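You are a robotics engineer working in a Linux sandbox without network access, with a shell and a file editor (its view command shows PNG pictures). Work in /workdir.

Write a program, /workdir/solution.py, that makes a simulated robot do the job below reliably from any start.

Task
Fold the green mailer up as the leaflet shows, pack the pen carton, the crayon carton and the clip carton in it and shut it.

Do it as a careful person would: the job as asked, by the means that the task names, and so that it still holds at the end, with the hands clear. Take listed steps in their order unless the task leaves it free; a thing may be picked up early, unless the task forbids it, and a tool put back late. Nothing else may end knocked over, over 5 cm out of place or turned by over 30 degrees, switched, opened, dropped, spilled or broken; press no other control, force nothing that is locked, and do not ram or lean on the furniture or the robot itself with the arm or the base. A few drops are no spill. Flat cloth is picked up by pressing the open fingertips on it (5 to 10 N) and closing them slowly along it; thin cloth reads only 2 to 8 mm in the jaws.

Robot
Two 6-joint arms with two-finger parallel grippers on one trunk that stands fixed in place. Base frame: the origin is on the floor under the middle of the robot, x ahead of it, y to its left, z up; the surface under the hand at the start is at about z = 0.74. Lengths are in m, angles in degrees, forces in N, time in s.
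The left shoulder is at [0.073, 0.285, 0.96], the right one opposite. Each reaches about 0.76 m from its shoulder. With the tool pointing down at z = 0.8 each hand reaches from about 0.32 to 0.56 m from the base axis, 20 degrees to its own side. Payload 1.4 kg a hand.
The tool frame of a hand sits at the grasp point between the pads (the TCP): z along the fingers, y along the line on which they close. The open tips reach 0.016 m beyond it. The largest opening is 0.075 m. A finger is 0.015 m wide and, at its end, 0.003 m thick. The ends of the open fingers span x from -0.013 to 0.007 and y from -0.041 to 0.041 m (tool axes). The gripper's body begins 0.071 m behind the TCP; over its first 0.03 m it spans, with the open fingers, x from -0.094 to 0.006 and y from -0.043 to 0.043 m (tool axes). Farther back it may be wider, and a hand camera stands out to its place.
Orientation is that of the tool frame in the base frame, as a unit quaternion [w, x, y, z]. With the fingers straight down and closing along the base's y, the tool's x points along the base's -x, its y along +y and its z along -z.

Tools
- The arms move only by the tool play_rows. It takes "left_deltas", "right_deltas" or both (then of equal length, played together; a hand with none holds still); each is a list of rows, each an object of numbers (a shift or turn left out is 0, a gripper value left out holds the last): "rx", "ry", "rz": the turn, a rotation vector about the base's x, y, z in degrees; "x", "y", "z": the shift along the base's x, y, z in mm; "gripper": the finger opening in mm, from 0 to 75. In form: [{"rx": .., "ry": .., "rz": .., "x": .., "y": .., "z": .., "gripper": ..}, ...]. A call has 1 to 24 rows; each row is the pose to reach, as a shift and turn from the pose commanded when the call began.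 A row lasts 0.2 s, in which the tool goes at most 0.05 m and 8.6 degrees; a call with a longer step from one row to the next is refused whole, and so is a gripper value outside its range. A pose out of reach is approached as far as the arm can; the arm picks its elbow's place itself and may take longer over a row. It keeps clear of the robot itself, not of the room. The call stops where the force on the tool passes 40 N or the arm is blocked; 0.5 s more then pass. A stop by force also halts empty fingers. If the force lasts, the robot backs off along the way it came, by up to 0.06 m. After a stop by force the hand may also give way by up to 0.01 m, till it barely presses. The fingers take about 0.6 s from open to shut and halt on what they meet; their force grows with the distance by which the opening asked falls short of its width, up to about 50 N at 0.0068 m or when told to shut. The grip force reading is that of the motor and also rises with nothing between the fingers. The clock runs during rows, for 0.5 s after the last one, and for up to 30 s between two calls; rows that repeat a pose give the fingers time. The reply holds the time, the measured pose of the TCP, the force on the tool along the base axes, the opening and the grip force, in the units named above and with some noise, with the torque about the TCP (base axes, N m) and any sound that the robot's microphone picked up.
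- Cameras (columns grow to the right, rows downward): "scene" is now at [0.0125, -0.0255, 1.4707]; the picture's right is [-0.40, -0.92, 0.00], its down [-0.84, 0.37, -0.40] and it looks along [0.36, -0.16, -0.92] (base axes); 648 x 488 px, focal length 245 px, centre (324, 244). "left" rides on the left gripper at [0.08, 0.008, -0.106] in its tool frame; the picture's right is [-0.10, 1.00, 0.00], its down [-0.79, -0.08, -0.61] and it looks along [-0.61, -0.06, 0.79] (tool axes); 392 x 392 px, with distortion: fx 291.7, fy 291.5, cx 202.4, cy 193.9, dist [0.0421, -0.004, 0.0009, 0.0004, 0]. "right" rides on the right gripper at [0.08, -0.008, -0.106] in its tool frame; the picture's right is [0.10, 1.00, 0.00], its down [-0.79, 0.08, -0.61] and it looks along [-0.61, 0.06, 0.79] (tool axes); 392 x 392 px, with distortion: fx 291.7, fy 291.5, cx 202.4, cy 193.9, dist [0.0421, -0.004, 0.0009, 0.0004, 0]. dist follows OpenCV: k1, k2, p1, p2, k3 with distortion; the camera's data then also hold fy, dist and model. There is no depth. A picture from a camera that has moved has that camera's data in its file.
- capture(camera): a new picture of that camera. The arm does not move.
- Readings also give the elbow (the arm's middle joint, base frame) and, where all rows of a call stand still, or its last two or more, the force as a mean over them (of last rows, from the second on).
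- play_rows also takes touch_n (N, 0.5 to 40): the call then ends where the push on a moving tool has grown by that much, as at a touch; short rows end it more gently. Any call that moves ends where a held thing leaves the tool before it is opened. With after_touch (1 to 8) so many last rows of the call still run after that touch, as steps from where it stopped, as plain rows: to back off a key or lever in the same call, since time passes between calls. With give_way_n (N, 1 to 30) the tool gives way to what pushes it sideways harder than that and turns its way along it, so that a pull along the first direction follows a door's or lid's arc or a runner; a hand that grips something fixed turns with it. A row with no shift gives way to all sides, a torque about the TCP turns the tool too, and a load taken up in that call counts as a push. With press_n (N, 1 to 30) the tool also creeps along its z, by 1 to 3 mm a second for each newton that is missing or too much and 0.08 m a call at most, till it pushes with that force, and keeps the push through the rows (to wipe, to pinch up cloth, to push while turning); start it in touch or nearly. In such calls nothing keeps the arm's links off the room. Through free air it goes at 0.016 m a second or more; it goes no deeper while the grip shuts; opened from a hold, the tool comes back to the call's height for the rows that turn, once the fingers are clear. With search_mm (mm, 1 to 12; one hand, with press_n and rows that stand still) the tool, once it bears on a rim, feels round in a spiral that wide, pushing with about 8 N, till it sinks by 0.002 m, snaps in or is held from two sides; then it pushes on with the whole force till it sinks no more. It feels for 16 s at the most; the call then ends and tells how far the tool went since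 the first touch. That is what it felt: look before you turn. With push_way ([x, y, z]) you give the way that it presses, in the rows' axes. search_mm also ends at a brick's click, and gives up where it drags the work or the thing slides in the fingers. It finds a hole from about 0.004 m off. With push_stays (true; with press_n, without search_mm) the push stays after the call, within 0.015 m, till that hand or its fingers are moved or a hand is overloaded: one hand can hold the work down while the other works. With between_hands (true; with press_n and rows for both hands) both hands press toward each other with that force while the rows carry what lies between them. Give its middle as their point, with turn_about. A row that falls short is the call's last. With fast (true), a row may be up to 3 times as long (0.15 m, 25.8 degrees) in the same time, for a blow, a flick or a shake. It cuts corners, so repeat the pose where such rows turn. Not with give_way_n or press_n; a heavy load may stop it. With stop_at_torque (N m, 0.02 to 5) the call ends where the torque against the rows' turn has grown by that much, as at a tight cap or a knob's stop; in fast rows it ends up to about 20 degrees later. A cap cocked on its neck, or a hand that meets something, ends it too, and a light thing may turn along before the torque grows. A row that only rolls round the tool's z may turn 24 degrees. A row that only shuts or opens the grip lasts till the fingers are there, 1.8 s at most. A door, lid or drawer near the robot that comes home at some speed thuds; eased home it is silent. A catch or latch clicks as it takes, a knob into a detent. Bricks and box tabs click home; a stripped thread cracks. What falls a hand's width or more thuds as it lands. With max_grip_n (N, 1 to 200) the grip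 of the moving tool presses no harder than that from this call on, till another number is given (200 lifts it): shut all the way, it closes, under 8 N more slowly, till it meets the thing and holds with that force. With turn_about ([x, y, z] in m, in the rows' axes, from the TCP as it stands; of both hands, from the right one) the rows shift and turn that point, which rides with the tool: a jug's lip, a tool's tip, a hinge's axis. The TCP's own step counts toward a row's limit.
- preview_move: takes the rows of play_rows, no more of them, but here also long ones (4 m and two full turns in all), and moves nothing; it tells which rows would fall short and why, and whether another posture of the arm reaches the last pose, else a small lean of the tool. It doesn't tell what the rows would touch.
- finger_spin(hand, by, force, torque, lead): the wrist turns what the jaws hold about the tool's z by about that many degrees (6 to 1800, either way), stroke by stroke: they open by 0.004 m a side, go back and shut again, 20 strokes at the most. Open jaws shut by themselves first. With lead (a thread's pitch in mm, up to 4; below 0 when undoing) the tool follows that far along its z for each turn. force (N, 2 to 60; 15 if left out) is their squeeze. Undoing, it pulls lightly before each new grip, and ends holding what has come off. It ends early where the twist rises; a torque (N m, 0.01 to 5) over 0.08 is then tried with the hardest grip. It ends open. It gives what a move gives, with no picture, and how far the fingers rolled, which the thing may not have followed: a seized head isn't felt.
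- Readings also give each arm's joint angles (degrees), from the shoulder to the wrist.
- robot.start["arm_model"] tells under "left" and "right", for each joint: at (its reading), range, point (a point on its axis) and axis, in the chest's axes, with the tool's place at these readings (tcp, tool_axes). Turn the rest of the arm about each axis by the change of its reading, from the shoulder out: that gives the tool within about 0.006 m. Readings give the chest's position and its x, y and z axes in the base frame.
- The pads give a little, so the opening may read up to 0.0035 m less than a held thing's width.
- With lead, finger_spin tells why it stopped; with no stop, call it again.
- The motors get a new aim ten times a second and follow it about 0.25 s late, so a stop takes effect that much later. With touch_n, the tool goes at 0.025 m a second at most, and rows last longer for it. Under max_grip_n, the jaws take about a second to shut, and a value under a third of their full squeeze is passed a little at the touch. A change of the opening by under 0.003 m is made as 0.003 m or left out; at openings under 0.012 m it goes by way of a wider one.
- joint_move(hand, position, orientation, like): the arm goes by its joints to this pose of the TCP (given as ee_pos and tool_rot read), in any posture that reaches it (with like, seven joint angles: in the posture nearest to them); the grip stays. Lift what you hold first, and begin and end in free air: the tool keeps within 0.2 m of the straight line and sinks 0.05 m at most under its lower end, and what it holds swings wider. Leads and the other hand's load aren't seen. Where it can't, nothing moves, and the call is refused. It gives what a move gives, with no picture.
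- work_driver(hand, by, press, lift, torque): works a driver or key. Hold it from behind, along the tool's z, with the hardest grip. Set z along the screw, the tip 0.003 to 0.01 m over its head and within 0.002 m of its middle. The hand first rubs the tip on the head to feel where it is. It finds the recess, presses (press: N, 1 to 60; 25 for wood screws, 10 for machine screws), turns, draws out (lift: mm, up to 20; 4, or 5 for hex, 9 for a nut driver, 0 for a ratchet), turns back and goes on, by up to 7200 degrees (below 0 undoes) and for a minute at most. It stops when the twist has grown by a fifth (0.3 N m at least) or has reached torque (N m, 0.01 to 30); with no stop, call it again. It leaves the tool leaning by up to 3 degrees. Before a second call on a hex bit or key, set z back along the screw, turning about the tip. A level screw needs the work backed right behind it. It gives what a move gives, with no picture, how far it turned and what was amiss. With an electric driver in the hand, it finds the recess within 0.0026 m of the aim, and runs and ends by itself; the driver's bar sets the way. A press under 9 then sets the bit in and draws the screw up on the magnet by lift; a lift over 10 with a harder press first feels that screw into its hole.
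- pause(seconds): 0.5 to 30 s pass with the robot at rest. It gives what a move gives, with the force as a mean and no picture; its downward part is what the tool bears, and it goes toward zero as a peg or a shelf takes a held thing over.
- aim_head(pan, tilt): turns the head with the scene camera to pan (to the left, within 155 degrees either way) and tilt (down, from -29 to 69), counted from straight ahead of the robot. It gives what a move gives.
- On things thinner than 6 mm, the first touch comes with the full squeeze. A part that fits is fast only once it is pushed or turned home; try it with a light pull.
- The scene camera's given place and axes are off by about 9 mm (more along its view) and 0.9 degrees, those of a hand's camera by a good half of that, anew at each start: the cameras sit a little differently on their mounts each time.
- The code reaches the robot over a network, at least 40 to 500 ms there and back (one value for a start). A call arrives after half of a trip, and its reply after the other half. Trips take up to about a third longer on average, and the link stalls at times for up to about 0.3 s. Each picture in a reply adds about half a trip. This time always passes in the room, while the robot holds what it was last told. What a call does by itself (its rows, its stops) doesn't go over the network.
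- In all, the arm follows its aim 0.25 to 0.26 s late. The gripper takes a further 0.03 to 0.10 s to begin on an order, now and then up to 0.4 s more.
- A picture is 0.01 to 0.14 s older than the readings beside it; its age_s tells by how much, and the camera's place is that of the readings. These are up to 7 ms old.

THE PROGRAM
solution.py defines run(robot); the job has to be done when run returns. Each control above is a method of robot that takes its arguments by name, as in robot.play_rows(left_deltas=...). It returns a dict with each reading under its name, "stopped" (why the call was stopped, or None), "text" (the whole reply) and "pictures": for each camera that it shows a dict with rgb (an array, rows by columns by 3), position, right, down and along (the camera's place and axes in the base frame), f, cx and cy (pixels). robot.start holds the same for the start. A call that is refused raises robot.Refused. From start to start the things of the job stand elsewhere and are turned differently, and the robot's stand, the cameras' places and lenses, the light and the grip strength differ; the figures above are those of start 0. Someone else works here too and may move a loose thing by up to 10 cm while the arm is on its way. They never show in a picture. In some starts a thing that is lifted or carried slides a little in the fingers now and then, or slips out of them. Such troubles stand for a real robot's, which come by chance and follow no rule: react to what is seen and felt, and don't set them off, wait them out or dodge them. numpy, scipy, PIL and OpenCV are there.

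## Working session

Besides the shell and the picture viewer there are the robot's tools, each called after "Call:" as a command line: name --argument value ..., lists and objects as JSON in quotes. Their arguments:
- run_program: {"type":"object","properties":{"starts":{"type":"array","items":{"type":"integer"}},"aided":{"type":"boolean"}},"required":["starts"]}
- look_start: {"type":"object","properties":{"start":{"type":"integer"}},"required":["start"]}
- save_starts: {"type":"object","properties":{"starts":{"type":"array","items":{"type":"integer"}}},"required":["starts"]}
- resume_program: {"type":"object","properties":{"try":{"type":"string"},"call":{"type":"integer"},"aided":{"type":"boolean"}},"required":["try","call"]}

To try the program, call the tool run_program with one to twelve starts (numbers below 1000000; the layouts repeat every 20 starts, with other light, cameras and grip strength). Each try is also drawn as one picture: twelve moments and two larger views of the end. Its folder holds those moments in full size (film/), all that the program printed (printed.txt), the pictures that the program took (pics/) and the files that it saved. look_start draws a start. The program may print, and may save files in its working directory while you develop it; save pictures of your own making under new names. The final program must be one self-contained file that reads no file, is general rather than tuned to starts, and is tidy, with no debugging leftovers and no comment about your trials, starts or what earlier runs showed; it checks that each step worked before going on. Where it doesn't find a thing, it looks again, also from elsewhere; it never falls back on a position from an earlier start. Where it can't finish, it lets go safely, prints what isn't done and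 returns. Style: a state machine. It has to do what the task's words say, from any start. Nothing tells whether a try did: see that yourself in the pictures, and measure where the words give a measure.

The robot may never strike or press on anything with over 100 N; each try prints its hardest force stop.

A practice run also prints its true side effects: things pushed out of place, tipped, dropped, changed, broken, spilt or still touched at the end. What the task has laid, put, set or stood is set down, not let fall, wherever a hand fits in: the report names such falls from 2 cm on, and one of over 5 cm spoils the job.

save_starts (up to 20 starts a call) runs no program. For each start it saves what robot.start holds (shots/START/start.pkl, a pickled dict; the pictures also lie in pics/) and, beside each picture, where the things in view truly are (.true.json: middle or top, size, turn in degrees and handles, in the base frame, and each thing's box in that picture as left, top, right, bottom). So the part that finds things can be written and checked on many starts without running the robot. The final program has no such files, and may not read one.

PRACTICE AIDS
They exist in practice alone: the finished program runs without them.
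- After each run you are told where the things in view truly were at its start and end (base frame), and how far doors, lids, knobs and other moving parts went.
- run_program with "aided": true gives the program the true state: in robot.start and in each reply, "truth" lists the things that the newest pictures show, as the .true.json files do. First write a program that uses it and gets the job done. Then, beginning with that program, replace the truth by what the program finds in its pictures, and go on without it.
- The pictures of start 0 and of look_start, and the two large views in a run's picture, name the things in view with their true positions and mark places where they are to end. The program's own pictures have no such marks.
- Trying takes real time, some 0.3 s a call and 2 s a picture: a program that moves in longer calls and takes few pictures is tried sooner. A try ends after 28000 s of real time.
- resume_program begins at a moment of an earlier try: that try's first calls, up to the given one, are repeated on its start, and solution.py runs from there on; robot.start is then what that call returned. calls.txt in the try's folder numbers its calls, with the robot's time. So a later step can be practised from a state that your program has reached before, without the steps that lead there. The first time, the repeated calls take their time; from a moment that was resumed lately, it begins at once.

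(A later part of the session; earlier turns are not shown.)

Call:
resume_program --try "040_start8" --call 166 --aided true

```text
start 8: the program ran to its end; ended at 337 s after 73 calls; force stops 0; side effects: pen mailer is still touched; picture: runs/062_start8/film.png
truly, at the start (base frame, m): green mailer middle [0.373, -0.047, 0.741], turned -86.0 degrees; pen carton middle [0.566, 0.187, 0.748], turned -64.0 degrees; green mailer inside top [0.377, -0.047, 0.743], turned -86.0 degrees; crayon carton middle [0.404, 0.281, 0.748], turned -97.0 degrees; clip carton middle [0.422, -0.38, 0.749], turned -116.0 degrees; green mailer right front ear middle [0.291, -0.179, 0.741], turned to -0.0 degrees (shut 90.0, open 0.0); green mailer front wall middle [0.28, -0.054, 0.741], turned to 0.0 degrees (shut 90.0, open 0.0); green mailer right outer wall middle [0.383, -0.187, 0.741], turned to -0.0 degrees (shut 90.0, open 0.0); green mailer right wall top middle [0.386, -0.226, 0.741], turned to 0.0 degrees (shut 90.0, open 0.0); green mailer right inner wall middle [0.389, -0.265, 0.741], turned to 0.0 degrees (shut 90.0, open 0.0); green mailer right back ear middle [0.473, -0.165, 0.741], turned to 0.0 degrees (shut 90.0, open 0.0); green mailer back wall middle [0.466, -0.04, 0.741], turned to -0.0 degrees (shut 90.0, open 0.0); green mailer left front ear middle [0.272, 0.071, 0.741], turned to -0.0 degrees (shut 90.0, open 0.0); green mailer left outer wall middle [0.363, 0.093, 0.741], turned to -0.0 degrees (shut 90.0, open 0.0); green mailer right lid wing middle [0.565, -0.152, 0.741], turned to 0.0 degrees (shut 90.0, open 0.0); green mailer left back ear middle [0.455, 0.085, 0.741], turned to 0.0 degrees (shut 90.0, open 0.0)
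truly, at the end (base frame, m): green mailer middle [0.432, -0.049, 0.741], turned -112.0 degrees; green mailer inside top [0.436, -0.051, 0.743], turned -112.0 degrees; crayon carton middle [0.404, 0.281, 0.748], turned -97.0 degrees; clip carton middle [0.422, -0.38, 0.749], turned -116.0 degrees; green mailer right back ear middle [0.467, -0.199, 0.755], turned to -1.6 degrees (shut 90.0, open 0.0); green mailer front wall middle [0.364, -0.022, 0.774], turned to 62.3 degrees (shut 90.0, open 0.0); green mailer left front ear middle [0.412, 0.094, 0.773], turned to 1.8 degrees (shut 90.0, open 0.0); green mailer right outer wall middle [0.379, -0.179, 0.742], turned to 0.0 degrees (shut 90.0, open 0.0); green mailer right wall top middle [0.364, -0.216, 0.742], turned to 0.0 degrees (shut 90.0, open 0.0); green mailer left outer wall middle [0.485, 0.08, 0.742], turned to 0.0 degrees (shut 90.0, open 0.0); green mailer right lid wing middle [0.55, -0.225, 0.787], turned to 14.8 degrees (shut 90.0, open 0.0); green mailer right inner wall middle [0.349, -0.252, 0.742], turned to -0.0 degrees (shut 90.0, open 0.0); green mailer right front ear middle [0.318, -0.138, 0.773], turned to 1.6 degrees (shut 90.0, open 0.0); green mailer back wall middle [0.515, -0.083, 0.756], turned to 23.6 degrees (shut 90.0, open 0.0); green mailer left wall top middle [0.5, 0.117, 0.742], turned to 0.3 degrees (shut 90.0, open 0.0); green mailer left back ear middle [0.561, 0.033, 0.755], turned to -0.9 degrees (shut 90.0, open 0.0)
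truly, parts that move: green mailer right front ear turns from 90 (shut) to 0 (open) degrees: -0 at the start, -7.2 to 12.8 on the way, 1.6 at the end; green mailer front wall turns from 90 (shut) to 0 (open) degrees: 0 at the start, 0 to 138.7 on the way, 62.3 at the end; green mailer right outer wall turns from 90 (shut) to 0 (open) degrees: -0 at the start, -0 to 1.6 on the way, 0 at the end; green mailer right wall top turns from 90 (shut) to 0 (open) degrees: 0 at the start, 0 to 0 on the way, 0 at the end; green mailer right inner wall turns from 90 (shut) to 0 (open) degrees: 0 at the start, 0 to 0 on the way, -0 at the end; green mailer right back ear turns from 90 (shut) to 0 (open) degrees: 0 at the start, -11.5 to 1.4 on the way, -1.6 at the end; green mailer back wall turns from 90 (shut) to 0 (open) degrees: -0 at the start, -0.3 to 140.7 on the way, 23.6 at the end; green mailer left front ear turns from 90 (shut) to 0 (open) degrees: -0 at the start, -7.2 to 15.4 on the way, 1.8 at the end
  look bw=70 fw=70 lid=-14 rlw=20 @391,-47,4 | est [383.5 -34.7   6. ] 0.8 tf~-2
behind bw=70 fw=70 lid=-14 @391,-47,4 | l [-91.3 134.5  40.1] F [0.  0.1 0.6] g55
in bw=70 fw=101 lfe=9 @391,-47,4 | l [-52.1 117.2  40.9] F [ 2.6 -4.3 -2.4] g55
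  a144/126+0.0 bw=70 fw=98 @391,-47,4 | l [-59.6  89.8  38.2] F [ 1.8 -2.9 -1.6] g55
pinched bw=70 fw=84 @391,-47,4 | l [-74.6  82.1  35.1] F [-0.7  1.4  3.5] g4
  look bw=69 fw=89 lfe=3 @402,-45,-2 | est [394.8 -32.1  -0.2] 0.83 lid~-12 tf~-3 rlw~21
behind bw=67 fw=71 lfe=2 @438,-46,-22 | l [ 91.6 134.7  44. ] F [-0.1 -0.9 -0.1] g55
in bw=67 fw=71 lfe=2 @438,-46,-22 | l [ 36.3 100.   51.4] F [-0.4 -0.4  0.6] g55
  a134/126+0.0 bw=67 fw=71 lfe=2 @438,-46,-22 | l [46.2 79.5 51.5] F [-0.7  0.2  0.7] g55
pinched bw=67 fw=71 lfe=2 @438,-46,-22 | l [74.7 75.7 44.8] F [-0.1  1.1 -0.1] g6
  look bw=67 fw=62 lfe=2 @438,-46,-22 | est [391.6 -30.8  -1.8] 0.05 lid~-12 tf~-3 rlw~21
  look bw=67 fw=62 lfe=2 lid=-14 rlw=20 @432,-49,-22 | est [379.9 -34.7  -0.3] 0.03 tf~-3
behind bw=67 fw=62 lfe=2 @432,-49,-22 | r [ -95.2 -134.7   39.8] F [ 0.2 -0.2 -0. ] g55
in bw=67 fw=62 lfe=2 @432,-49,-22 | r [-44.  -92.1  56.1] F [ 2.7  1.7 -5.5] g55
  a145/126+0.0 bw=67 fw=62 lfe=2 @432,-49,-22 | r [-58.5 -77.5  44.9] F [ 1.   0.5 -1.4] g55
pinched bw=67 fw=61 lfe=2 rfe=13 @432,-49,-22 | r [-69.8 -67.4  44.2] F [ 0.6 -1.2 -3.2] g5
  look bw=67 fw=62 lfe=2 rfe=2 rlw=20 @432,-49,-22 | est [386.9 -38.4  -1.1] 0.06 lid~-13 tf~-3
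behind bw=14 fw=62 lfe=2 lid=-16 rlw=9 @432,-49,-22 | r [  92.1 -134.8   39.9] F [ 0.3  1.  -0. ] g55
in bw=25 fw=62 lfe=2 rbe=-2 rfe=2 rlw=15 @432,-49,-22 | r [  37.4 -101.6   52.9] F [-0.   1.7 -0.2] g55
  a133/126+0.0 bw=21 fw=62 lfe=2 lid=-15 rbe=-2 rfe=2 rlw=15 @432,-49,-22 | r [ 49.  -80.6  53.3] F [-0.3  1.1 -0. ] g55
pinched bw=22 fw=62 lfe=2 lid=-14 rbe=-2 rfe=2 rlw=15 @432,-49,-22 | r [ 72.2 -77.8  41.2] F [-0.5 -0.4 -0.1] g5
  look bw=24 fw=62 lfe=2 rbe=-2 rfe=2 rlw=15 @432,-49,-22 | est [376.3 -32.6  -2.1] 0.06 lid~-15 tf~-3
```

```bash
cd /workdir && grep -n -A22 "def on_ear" runs/046_start8/solution.py | head -40; grep -n "ear" runs/046_start8/printed.txt | head -3; cat runs/042*/printed.txt | cut -c1-150 | head -24
```

```text
995:    def on_ear(self, hand, wall, angle, extra=None, radius=36, clear=5):
996-        """The shut fingers, from the side, against the outer face of an ear."""
997-        ear, ahead = f'{hand} {wall} ear', 1 if wall == 'back' else -1
998-        stand = self.sight.angles[f'{wall} wall'] + (0 if extra is None else 6 * np.cos(np.radians(angle)))
999-        p, R = ride(ear, {f'{wall} wall': stand, ear: angle},
1000-                    mirrored(hand, ahead * 81, 100 + radius, -clear), np.eye(3))
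1001-        force = 0 if extra is None else extra + 1 + angle / 60
1002-        p[2] = max(p[2], 24)
1003-        return Goal(p, lean(hand, -78, 2 - 5 * ahead, 40), 0, 0, force * R[:, 2])
1004-
1005-    def fold_ear(self, hand, wall):
1006-        def push(angle, extra):
1007-            return self.on_ear(hand, wall, angle, extra)
1008-        start = self.sight.angles[f'{hand} {wall} ear']
1009-        outside = self.on_ear(hand, wall, start, radius=75, clear=26)
1010-        outside.tip[2] += 25
1011-        self.hands.swing(**{hand: outside})
1012-        self.hands.move(**{hand: [self.on_ear(hand, wall, start, clear=24)]}, speed=80)
1013-        self.note('behind', hand, 0, ('scene',))
1014-        self.hands.move(**{hand: [push(a, 0) for a in np.linspace(start, 90, 5)[1:]]}, speed=80)
1015-        self.note('in', hand, 0, ('scene',))
1016-        self.sweep(hand, push, 90, 138, step=24)
1017-        away = self.on_ear(hand, wall, 75, clear=45)
15:on ears bw=58 fw=58 lbe=70 lfe=68 rbe=118 rfe=116 riw=44 row=103 rwt=49 @391,-47,4 | l [-0.7 95.2 70.3] F [-0.1 -1.1 -5.4] g75
  look bw=61 fw=63 rbe=70 rfe=72 @390,-46,4 | est [382.8 -33.3   6. ] 0.8 lid~-13 rlw~38
landed bw=61 fw=63 rbe=70 rfe=72 @390,-46,4 | r [  -1.1 -260.1   -0.7] F [ 0.1  0.9 -5.2] g60
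slid bw=61 fw=63 rbe=70 rfe=72 @390,-46,4 | r [  -1.2 -256.3   -0.4] F [ 0.5  4.3 -7. ] g60
engaged bw=61 fw=63 rbe=70 rfe=72 @390,-46,4 | r [  -1.2 -255.3   -0.4] F [ 0.5  7.5 -6.9] g60
peeled bw=61 fw=63 rbe=70 rfe=72 riw=47 rlw=38 rwt=17 @390,-46,4 | r [  -1.1 -211.3   65.9] F [-0.1  4.7 -2. ] g60
down bw=61 fw=63 rbe=70 rfe=72 riw=45 rlw=38 rwt=10 @390,-46,4 | r [  -1.2 -220.2   58.9] F [ 1.1  5.9 -7.5] g60
(25, 72, 1.5) bw=61 fw=63 rbe=70 rfe=72 riw=27 rlw=38 rwt=4 @390,-46,4 | r [  -0.6 -161.8   85.5] F [-0.2 -0.1  2. ] g53
(50, 72, 1.5) bw=61 fw=63 rbe=70 rfe=72 riw=27 rlw=38 rwt=4 @390,-46,4 | r [  -0.2 -120.7  106.4] F [0.1 0.5 0.5] g46
(72, 76, 2) bw=61 fw=63 lid=-13 rbe=70 rfe=72 rlw=38 @390,-46,4 | r [ -2.6 -77.9 102.3] F [ 0.1  0.2 -0.4] g46
(88, 85, 2.2) bw=61 fw=63 lid=-13 rbe=70 rfe=72 rlw=38 @390,-46,4 | r [ -0.7 -52.5  83.7] F [ 0.2  1.1 -2.6] g46
(92, 105, 2.5) bw=61 fw=63 lid=-13 rbe=70 rfe=72 rlw=38 @390,-46,4 | r [ -4.  -55.7  58. ] F [ 0.3  0.9 -3.1] g46
(92, 130, 3) bw=61 fw=63 rbe=70 rfe=72 rlw=38 rwt=4 @390,-46,4 | r [ -5.6 -71.5  36.3] F [ 0.3 -0.  -0.8] g46
  look bw=61 fw=63 lid=-13 rfe=72 rlw=38 @390,-46,4 | est [382.4 -32.8   5.7] 0.52 rbe~70 row~39 rwt~30 riw~30
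```

```bash
cd /workdir; ls; ls src dev; wc -l src/*.py
```

```text
dev
pics
runs
shots
solution.py
src
start0
v
dev:
base.py
c1.py
c2.py
c3.py
c4.py
calib0.pkl
calib0.py
chk.py
e1.py
e2.py
e3.py
e4.py
e5.py
e6.py
e7.py
e8.py
fitko.py
g1.py
geo.py
harness.py
k0.py
k1.py
k10.py
k11.py
k2.py
k3.py
k4.py
k5.py
k6.py
k7.py
k8.py
k9.py
kin.py
ko.npy
lib0.py
lib1.py
lib2.py
mk.py
mk2.py
model.py
o.sh
rect.py
sheet.py
show.py
src_v1
src_v2
stages.py
t.py
top.py
top2.py
true_poses.npy
viz.py
x1.py
x2.py
x3.py
x4.py
x5.py
y1.py
y2.py
y3.py
y4.py
y5.py
z1.py
z10.py
z11.py
z12.py
z13.py
z14.py
z15.py
z16.py
z17.py
z2.py
z3.py
z4.py
z5.py
z6.py
z7.py
z8.py
z9.py

src:
a_geo.py
b_model.py
c_sight.py
d_hands.py
e_steps.py
f_walls.py
g_sides.py
  121 src/a_geo.py
  140 src/b_model.py
  270 src/c_sight.py
  205 src/d_hands.py
  173 src/e_steps.py
  128 src/f_walls.py
  118 src/g_sides.py
 1155 total
```

```bash
cd /workdir; cat src/a_geo.py src/b_model.py
```

```text
"""Fold the green mailer, pack the three cartons in it and shut it.

Lengths are in mm and angles in degrees, except joint angles (rad). Work is
planned in the mailer's frame: u from the front wall toward the lid, v to the
left, z up from the table.
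"""
import cv2
import numpy as np
from scipy.ndimage import map_coordinates
from scipy.spatial.transform import Rotation

TABLE_Z = 740.0
HANDS = ('left', 'right')
SIDE = {'left': 1, 'right': -1}
OTHER = {'left': 'right', 'right': 'left'}
UP = np.array([0.0, 0.0, 1.0])


class Trouble(Exception):
    """A step cannot go on as planned."""


# ------------------------------------------------------------------ geometry

def vec(*values):
    return np.array(values, float)


def unit(v):
    return v / (np.linalg.norm(v, axis=-1, keepdims=True) + 1e-12)


def spin(rotvec):
    """Rotation matrix of a rotation vector in rad."""
    return cv2.Rodrigues(np.array(rotvec, float))[0]


def turn(*rotvec):
    """Rotation matrix of a rotation vector in degrees."""
    return spin(np.radians(rotvec))


def rotvec(R):
    return Rotation.from_matrix(R).as_rotvec()


def aim(yaw=0.0, ahead=0.0, left=0.0):
    """Tool axes with the fingers down, yawed, then tipped toward +u and +v."""
    return turn(left, -ahead, 0) @ turn(0, 0, yaw) @ np.diag([-1.0, 1.0, -1.0])


def twist_about(axes, points):
    """Twists (shift, turn) of unit turns about these axes through these points."""
    return np.hstack([np.cross(points, axes), axes])


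def twist_along(axes):
    return np.hstack([axes, np.zeros_like(axes)])


# ------------------------------------------------------------ arm kinematics

JOINT_AT = vec([0, 0, 0], [20, 0, 0], [20, 0, 264], [-40, 0, 509], [-40, 0, 583], [-40, 0, 618.3])
TCP_AT = vec(4, 0, 749.4)
JOINT_ZERO = np.radians([0, 0, 0, 0, 90, 0])
JOINT_MIN = np.radians([-148, -88, 2, -88, 2, -118])
JOINT_MAX = np.radians([173, 118, 175, 88, 178, 118])
JOINT_STIFFNESS = vec(80, 80, 80, 10, 10, 10) * 1000        # N mm / rad
JOINT_DRAG = np.radians([0.2, 0.62, 0.4, 0.27, 0.36, 0.25])  # lag due to friction
TIP = vec(0, 0, 16)


def forward(hand, q):
    """TCP, tool axes, and a point and the direction of each joint's axis."""
    s = -SIDE[hand]
    local = vec([0, 0, s], [0, 1, 0], [0, 1, 0], [0, 1, 0], [s, 0, 0], [0, 0, s])
    R, t = np.eye(3), vec(60, -300 * s, 960)
    points, axes = [], []
    for at, axis, angle in zip(JOINT_AT, local, q - JOINT_ZERO):
        points.append(R @ at + t)
        axes.append(R @ axis)
        R = R @ spin(axis * angle)
        t = points[-1] - R @ at
    return R @ TCP_AT + t, R, np.array(points), np.array(axes)


def inverse(hand, p, R, q):
    """Joint angles near q that bring the TCP to (p, R), and the miss in mm."""
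    for _ in range(40):
        p_now, R_now, points, axes = forward(hand, q)
        miss = np.r_[p - p_now, 200 * rotvec(R @ R_now.T)]
        if np.linalg.norm(miss) < 0.02:
            break
        J = np.vstack([np.cross(axes, p_now - points).T, 200 * axes.T])
        step = np.linalg.solve(J.T @ J + 100 * np.eye(6), J.T @ miss)
        q = np.clip(q + step * min(1, 0.4 / np.abs(step).max()), JOINT_MIN, JOINT_MAX)
    return q, np.linalg.norm(miss)


def levers(hand, q, point):
    """How this point of the tool moves with each joint."""
    p, R, points, axes = forward(hand, q)
    return np.cross(axes, p + R @ point - points)


def compliance(hand, q, point):
    """How far this point of the tool gives per newton."""
    J = levers(hand, q, point)
    return J.T @ (J / JOINT_STIFFNESS[:, None])


def read_pose(reply, hand):
    w, x, y, z = reply[hand + '_tool_rot']
    return 1000 * vec(*reply[hand + '_ee_pos']), Rotation.from_quat([x, y, z, w]).as_matrix()


def read_joints(reply, hand):
    q = np.radians(np.delete(reply[hand + '_joint angles'], 2))
    return inverse(hand, *read_pose(reply, hand), q)[0]


# ---------------------------------------------------------------- the mailer

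BOARD = 3.0


def cut_pattern():
    """Panel name -> (parent, point on its hinge, hinge axis, outline when flat)."""
    notch = [(-129.3 + 10 * np.sin(a), 10 * np.cos(a)) for a in np.linspace(0, np.pi, 5)]
    corner = [(285, 87), (295, 84.3), (302.3, 77), (305, 67)]
    panels = {
        'base': (None, None, None, [(-56.5, -103.4), (56.5, -103.4), (56.5, 103.4), (-56.5, 103.4)]),
        'front wall': ('base', (-56.5, 0), (0, 1),
                       [(-56.5, -100), (-56.5, 100), (-129.3, 100)] + notch + [(-129.3, -100)]),
        'back wall': ('base', (56.5, 0), (0, -1), [(56.5, -100), (129.5, -100), (129.5, 100), (56.5, 100)]),
        'lid': ('back wall', (129.5, 0), (0, -1), [(129.5, -92), (239.3, -92), (239.3, 92), (129.5, 92)]),
        'tuck flap': ('lid', (239.3, 0), (0, -1),
                      [(239.3, -87)] + [(u, -v) for u, v in corner] + corner[::-1] + [(239.3, 87)]),
    }
    ear = [(59.5, 100), (126.7, 100), (126.7, 126.5), (111.3, 150.8), (62.5, 150.8), (59.5, 147)]
    flaps = {
        'front ear': ('front wall', 100, [(-u, v) for u, v in ear]),
        'back ear': ('back wall', 100, ear),
        'outer wall': ('base', 103.4, [(-57.3, 103.4), (57.3, 103.4), (57.3, 176.4), (-57.3, 176.4)]),
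        'wall top': ('{} outer wall', 176.4, [(-53, 176.4), (53, 176.4), (53, 183.1), (-53, 183.1)]),
        'inner wall': ('{} wall top', 183.1, [(-53, 183.1), (53, 183.1), (49.7, 252), (-49.7, 252)]),
        'lid wing': ('lid', 92, [(132, 92), (233, 92), (210, 154.5), (178.5, 154.5), (158, 138), (143, 120), (135, 104)]),
    }
    for side, s in SIDE.items():
        for name, (parent, hinge, outline) in flaps.items():
            panels[f'{side} {name}'] = (parent.format(side), (0, s * hinge), (s, 0),
                                        [(u, s * v) for u, v in outline])
    return panels


PANELS = cut_pattern()
NAMES = list(PANELS)
HINGES = NAMES[1:]


def fold_frames(angles):
    """Panel name -> (R, t) from flat coordinates to the mailer's frame."""
    frames = {'base': (np.eye(3), np.zeros(3))}
    for name in HINGES:
        parent, point, axis, _ = PANELS[name]
        R, c = turn(*vec(*axis, 0) * angles.get(name, 0)), vec(*point, BOARD / 2)
        Rp, tp = frames[parent]
        frames[name] = (Rp @ R, Rp @ (c - R @ c) + tp)
    return frames


def ride(panel, angles, point, axes):
    """Where a pose fixed to a flat panel is at these hinge angles."""
    R, t = fold_frames(angles)[panel]
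    return R @ vec(*point) + t, R @ axes


def panel_map():
    """Index of the panel at each half millimetre of the flat blank, or -1."""
    image = np.full((1400, 1400), -1, np.int16)
    for i, name in enumerate(NAMES):
        cv2.fillPoly(image, [np.int32((np.array(PANELS[name][3]) * 2 + 700) * 16)], i, shift=4)
    return image


PANEL_MAP = panel_map()


def panel_at(points):
    cell = np.clip(np.round(points[..., :2] * 2 + 700), 0, 1399).astype(int)
    return PANEL_MAP[cell[..., 1], cell[..., 0]]


def outline_samples():
    """Points along all panel edges: panel index, place, outward direction."""
    rows = []
    for i, name in enumerate(NAMES):
        corners = np.array(PANELS[name][3], float)
        for a, b in zip(corners, np.roll(corners, -1, 0)):
            length = np.linalg.norm(b - a)
            along = (b - a) / length
            out = vec(along[1], -along[0])
            if panel_at((a + b) / 2 + out) == i:
                out = -out
            for s in np.arange(4, length - 3, 4) if length > 11 else []:
                p = a + along * s
                if not (abs(p[1]) > 250 and 16 < abs(p[0]) < 44):      # the tabs
                    rows.append([i, *p, BOARD / 2, *out, 0])
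    rows = np.array(rows)
    return rows[:, 0].astype(int), rows[:, 1:4], rows[:, 4:7]


def carriers():
    """For each panel, which hinges move it."""
    table = np.zeros((len(NAMES), len(HINGES)))
    for i, name in enumerate(NAMES):
        while name != 'base':
            table[i, HINGES.index(name)] = 1
            name = PANELS[name][0]
    return table


EDGE_PANEL, EDGE_POINT, EDGE_OUT = outline_samples()
CARRIERS = carriers()


class Shape:
    """The mailer at one pose (x, y, yaw in rad) and set of hinge angles."""

    def __init__(self, pose, angles):
        self.origin, self.axes = vec(pose[0], pose[1], TABLE_Z), spin(UP * pose[2])
        frames = fold_frames(angles)
        self.R = np.array([self.axes @ frames[n][0] for n in NAMES])
        self.t = np.array([self.axes @ frames[n][1] + self.origin for n in NAMES])

    def edges(self):
        """Edge points, their outward directions and their panels' normals."""
        R = self.R[EDGE_PANEL]
        return (np.einsum('nij,nj->ni', R, EDGE_POINT) + self.t[EDGE_PANEL],
                np.einsum('nij,nj->ni', R, EDGE_OUT), R[:, :, 2])

    def twists(self):
        """Twists of the three pose values and of the hinges (per degree)."""
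        axes = np.array([R @ vec(*PANELS[n][2], 0) for n, R in zip(HINGES, self.R[1:])])
        points = np.array([R @ vec(*PANELS[n][1], BOARD / 2) + t
                           for n, R, t in zip(HINGES, self.R[1:], self.t[1:])])
        pose = np.vstack([twist_along(np.eye(3)[:2]), twist_about(UP[None], self.origin[None])])
        return pose, np.radians(twist_about(axes, points))

    def hit(self, eye, rays):
        """Index of the first panel that each ray meets (or -1), and how far along."""
        first, reach = np.full(len(rays), -1), np.full(len(rays), np.inf)
        for i, (R, t) in enumerate(zip(self.R, self.t)):
            o, d = R.T @ (eye - t), rays @ R
            for face in (0, BOARD):
                k = (face - o[2]) / np.where(np.abs(d[:, 2]) < 1e-9, 1e-9, d[:, 2])
                met = (k > 0) & (k < reach) & (panel_at(o + k[:, None] * d) == i)
                first[met], reach[met] = i, k[met]
        return first, reach
```

```bash
cd /workdir; cat src/d_hands.py
```

```text
# -------------------------------------------------------------------- moving

class Goal:
    """Where a fingertip is to be (mailer frame), and the force it is to exert.

    finger: 0 for the point between the tips, +1 or -1 for the pad of the finger
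    on that side of the tool's y.
    """

    def __init__(self, tip, axes, grip, finger=0, force=(0, 0, 0)):
        self.tip, self.axes, self.grip = vec(*tip), axes, grip
        self.finger, self.force = finger, vec(*force)


class Arm:
    """What one arm was last told: q without, and cmd with the give of its joints."""

    def __init__(self, hand, reply):
        self.hand, self.grip = hand, 1000 * reply[hand + '_gripper_width']
        self.restart(reply)

    def restart(self, reply):
        self.q = read_joints(reply, self.hand)
        self.cmd = read_pose(reply, self.hand)
        self.force, self.drag, self.pressing = np.zeros(3), np.zeros(6), None

    def order(self, q, push):
        """Joint command that reaches q against friction and the joint torques push."""
        self.drag = np.clip(self.drag + (q - self.q) / np.radians(0.25), -1, 1)
        self.q = q
        return np.clip(q + self.drag * JOINT_DRAG + push / JOINT_STIFFNESS, JOINT_MIN, JOINT_MAX)


class Hands:
    """Both arms, moved in the mailer's frame with the calibration applied."""
    ROW_S = 0.2
    MAX_GIVE = 27.0

    def __init__(self, robot, sight):
        self.robot, self.sight, self.reply = robot, sight, robot.start
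        self.arms = {hand: Arm(hand, robot.start) for hand in HANDS}
        self.sounds = []

    def joints(self):
        return {hand: read_joints(self.reply, hand) for hand in HANDS}

    def frame(self):
        return vec(*self.sight.pose[:2], TABLE_Z), spin(UP * self.sight.pose[2])

    def tool(self, hand, planned=False):
        """The TCP and the tool's axes in the mailer's frame."""
        q = self.arms[hand].q if planned else read_joints(self.reply, hand)
        p, R = forward(hand, q + self.sight.offsets(hand))[:2]
        origin, axes = self.frame()
        return axes.T @ (p - origin), axes.T @ R

    def tip(self, hand, finger=0):
        p, R = self.tool(hand)
        return p + R @ (TIP + vec(0, finger * self.opening(hand) / 2, 0))

    def opening(self, hand):
        return 1000 * self.reply[hand + '_gripper_width']

    def solve(self, hand, tip, R, point, q):
        origin, axes = self.frame()
        offsets = self.sight.offsets(hand)
        q, miss = inverse(hand, origin + axes @ (tip - R @ point), axes @ R, q + offsets)
        if miss > 3:
            raise Trouble(f'the {hand} hand cannot reach {np.round(tip)}: {np.degrees(q).round()}')
        return q - offsets

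    def posture(self, hand, goal):
        point = TIP + vec(0, goal.finger * goal.grip / 2, 0)
        seed = np.radians([20, 35, 85, 60, 90, 0])
        return self.solve(hand, goal.tip, goal.axes, point, seed)

    def torques(self, hand, q, point, force):
        """Joint torques of a force at this point of the tool, limited by the arm's give."""
        force, sinking = self.frame()[1] @ force, compliance(hand, q, point)[2]
        excess = max(0, -sinking @ force - self.MAX_GIVE)
        return levers(hand, q, point) @ (force + UP * excess / sinking[2])

    @staticmethod
    def fractions(count, last):
        """Shares of a leg at which its rows lie; the last leg ends gently."""
        shares = list(np.arange(1, count + 1) / count)
        return shares[:-1] + [1 - 0.4 / count, 1 - 0.1 / count, 1] if last and count > 1 else shares

    def move(self, speed=120, rate=30, options=None, **paths):
        """Straight legs through the goals; both hands' legs run in step."""
        paths = {h: [g] if isinstance(g, Goal) else g for h, g in paths.items()}
        legs = len(next(iter(paths.values())))
        saved = {h: dict(vars(self.arms[h])) for h in paths}
        rows = {h: [] for h in paths}
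        try:
            for k in range(legs):
                starts, count = {}, 1
                for hand, goals in paths.items():
                    goal, arm = goals[k], self.arms[hand]
                    p, R = self.tool(hand, planned=True)
                    tip = p + R @ (TIP + vec(0, goal.finger * arm.grip / 2, 0))
                    swing = rotvec(goal.axes @ R.T)
                    starts[hand] = tip, R, swing, arm.grip, arm.force
                    count = max(count, np.linalg.norm(goal.tip - tip) / speed / self.ROW_S,
                                np.degrees(np.linalg.norm(swing)) / rate / self.ROW_S,
                                np.linalg.norm(goal.force - arm.force) / 6)
                for t in self.fractions(int(np.ceil(count - 0.05)), k == legs - 1):
                    for hand, goals in paths.items():
                        goal, arm = goals[k], self.arms[hand]
                        tip, R, swing, grip, force = starts[hand]
                        arm.grip, arm.force = grip + t * (goal.grip - grip), force + t * (goal.force - force)
                        point = TIP + vec(0, goal.finger * arm.grip / 2, 0)
                        q = self.solve(hand, tip + t * (goal.tip - tip), spin(swing * t) @ R, point, arm.q)
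                        rows[hand].append((arm.order(q, self.torques(hand, q, point, arm.force)), arm.grip))
        except Trouble:
            for hand in paths:
                vars(self.arms[hand]).update(saved[hand])
            raise
        self.play(rows, options)

    def press(self, hand, force, grips=()):
        """From a light touch, build up this force at the fingertips and keep it, then go through the grips."""
        arm, force = self.arms[hand], self.frame()[1] @ force
        give = compliance(hand, arm.q, TIP) @ force
        way = arm.pressing = unit(give)
        calls = [[{'gripper': float(grip)} for grip in grips]] if len(grips) else \
            [[{}] * 16] * (1 + int(np.linalg.norm(give) > 105))
        for rows in calls:
            self.send(press_n=float(way @ force), push_way=way.tolist(), push_stays=True, **{hand + '_deltas': rows})
        arm.grip = grips[-1] if len(grips) else arm.grip

    def ease(self, hand):
        """Take the press back, the way it was built up, till the fingertips come free."""
        arm, level = self.arms[hand], self.tip(hand)[2]
        for _ in range(14):
            step = np.clip(3 * (self.reply[hand + '_ft_force'][2] - 3), 10, 45)
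            self.reply = self.robot.play_rows(**{hand + '_deltas': [dict(zip('xyz', (-step * arm.pressing).tolist()))]})
            if self.tip(hand)[2] > level + 7:
                break
        arm.restart(self.reply)

    def resync(self, hand):
        """In free air, bring the robot's command and our record of it together again."""
        reply = self.reply
        self.reply = self.robot.joint_move(hand=hand, position=reply[hand + '_ee_pos'],
                                           orientation=reply[hand + '_tool_rot'], like=reply[hand + '_joint angles'])
        self.arms[hand].restart(reply)

    def swing(self, **paths):
        """Through free air to the goals, by the shortest way of the joints."""
        paths = {h: [g] if isinstance(g, Goal) else g for h, g in paths.items()}
        targets = {h: [self.posture(h, goal) for goal in goals] for h, goals in paths.items()}
        legs = len(next(iter(paths.values())))
        rows = {h: [] for h in paths}
        for k in range(legs):
            starts, count = {h: self.arms[h].q for h in paths}, 1
            for hand in paths:
                poses = [forward(hand, q)[:2] for q in np.linspace(starts[hand], targets[hand][k], 7)]
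                count = max(count, *(6 * self.step_size(a, b) / 0.85 for a, b in zip(poses, poses[1:])))
            for t in self.fractions(int(np.ceil(count)), k == legs - 1):
                for hand in paths:
                    arm = self.arms[hand]
                    arm.grip, arm.force = paths[hand][k].grip, np.zeros(3)
                    q = starts[hand] + t * (targets[hand][k] - starts[hand])
                    rows[hand].append((arm.order(q, 0), arm.grip))
        self.play(rows)

    @staticmethod
    def step_size(a, b):
        """A step between two poses as a share of the longest row allowed."""
        return max(np.linalg.norm(b[0] - a[0]) / 47, np.degrees(np.linalg.norm(rotvec(b[1] @ a[1].T))) / 8.2)

    def play(self, rows, options=None):
        """Play rows of (joint command, opening)."""
        poses, last = {h: [] for h in rows}, {h: self.arms[h].cmd for h in rows}
        for row in zip(*rows.values()):
            ends = {h: forward(h, q)[:2] for h, (q, _) in zip(rows, row)}
            parts = max(1, int(np.ceil(max(self.step_size(last[h], ends[h]) for h in rows))))
            for h, (_, grip) in zip(rows, row):
                (p, R), swing = last[h], rotvec(ends[h][1] @ last[h][1].T)
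                poses[h] += [(p + t * (ends[h][0] - p), spin(swing * t) @ R, grip)
                             for t in np.arange(1, parts + 1) / parts]
            last = ends
        total = len(next(iter(poses.values())))
        for chunk in np.array_split(np.arange(total), int(np.ceil(total / 24))):
            deltas = {}
            for hand in rows:
                arm, deltas[hand + '_deltas'] = self.arms[hand], []
                for p, R, grip in (poses[hand][i] for i in chunk):
                    values = np.r_[p - arm.cmd[0], np.degrees(rotvec(R @ arm.cmd[1].T)), np.clip(grip, 0, 75)]
                    deltas[hand + '_deltas'].append(
                        dict(zip(('x', 'y', 'z', 'rx', 'ry', 'rz', 'gripper'), values.tolist())))
                arm.cmd = poses[hand][chunk[-1]][:2]
            self.send(**deltas, **(options or {}))

    def send(self, **call):
        self.reply = self.robot.play_rows(**call)
        self.sounds += [str(v) for k, v in self.reply.items() if 'sound' in k or 'heard' in k]
        short = [value for key, value in self.reply.items() if 'out of reach' in key]
        if self.reply['stopped'] or short:
            for arm in self.arms.values():
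                arm.restart(self.reply)
            raise Trouble(f'a move was broken off: {self.reply["stopped"] or short[0]}')
```

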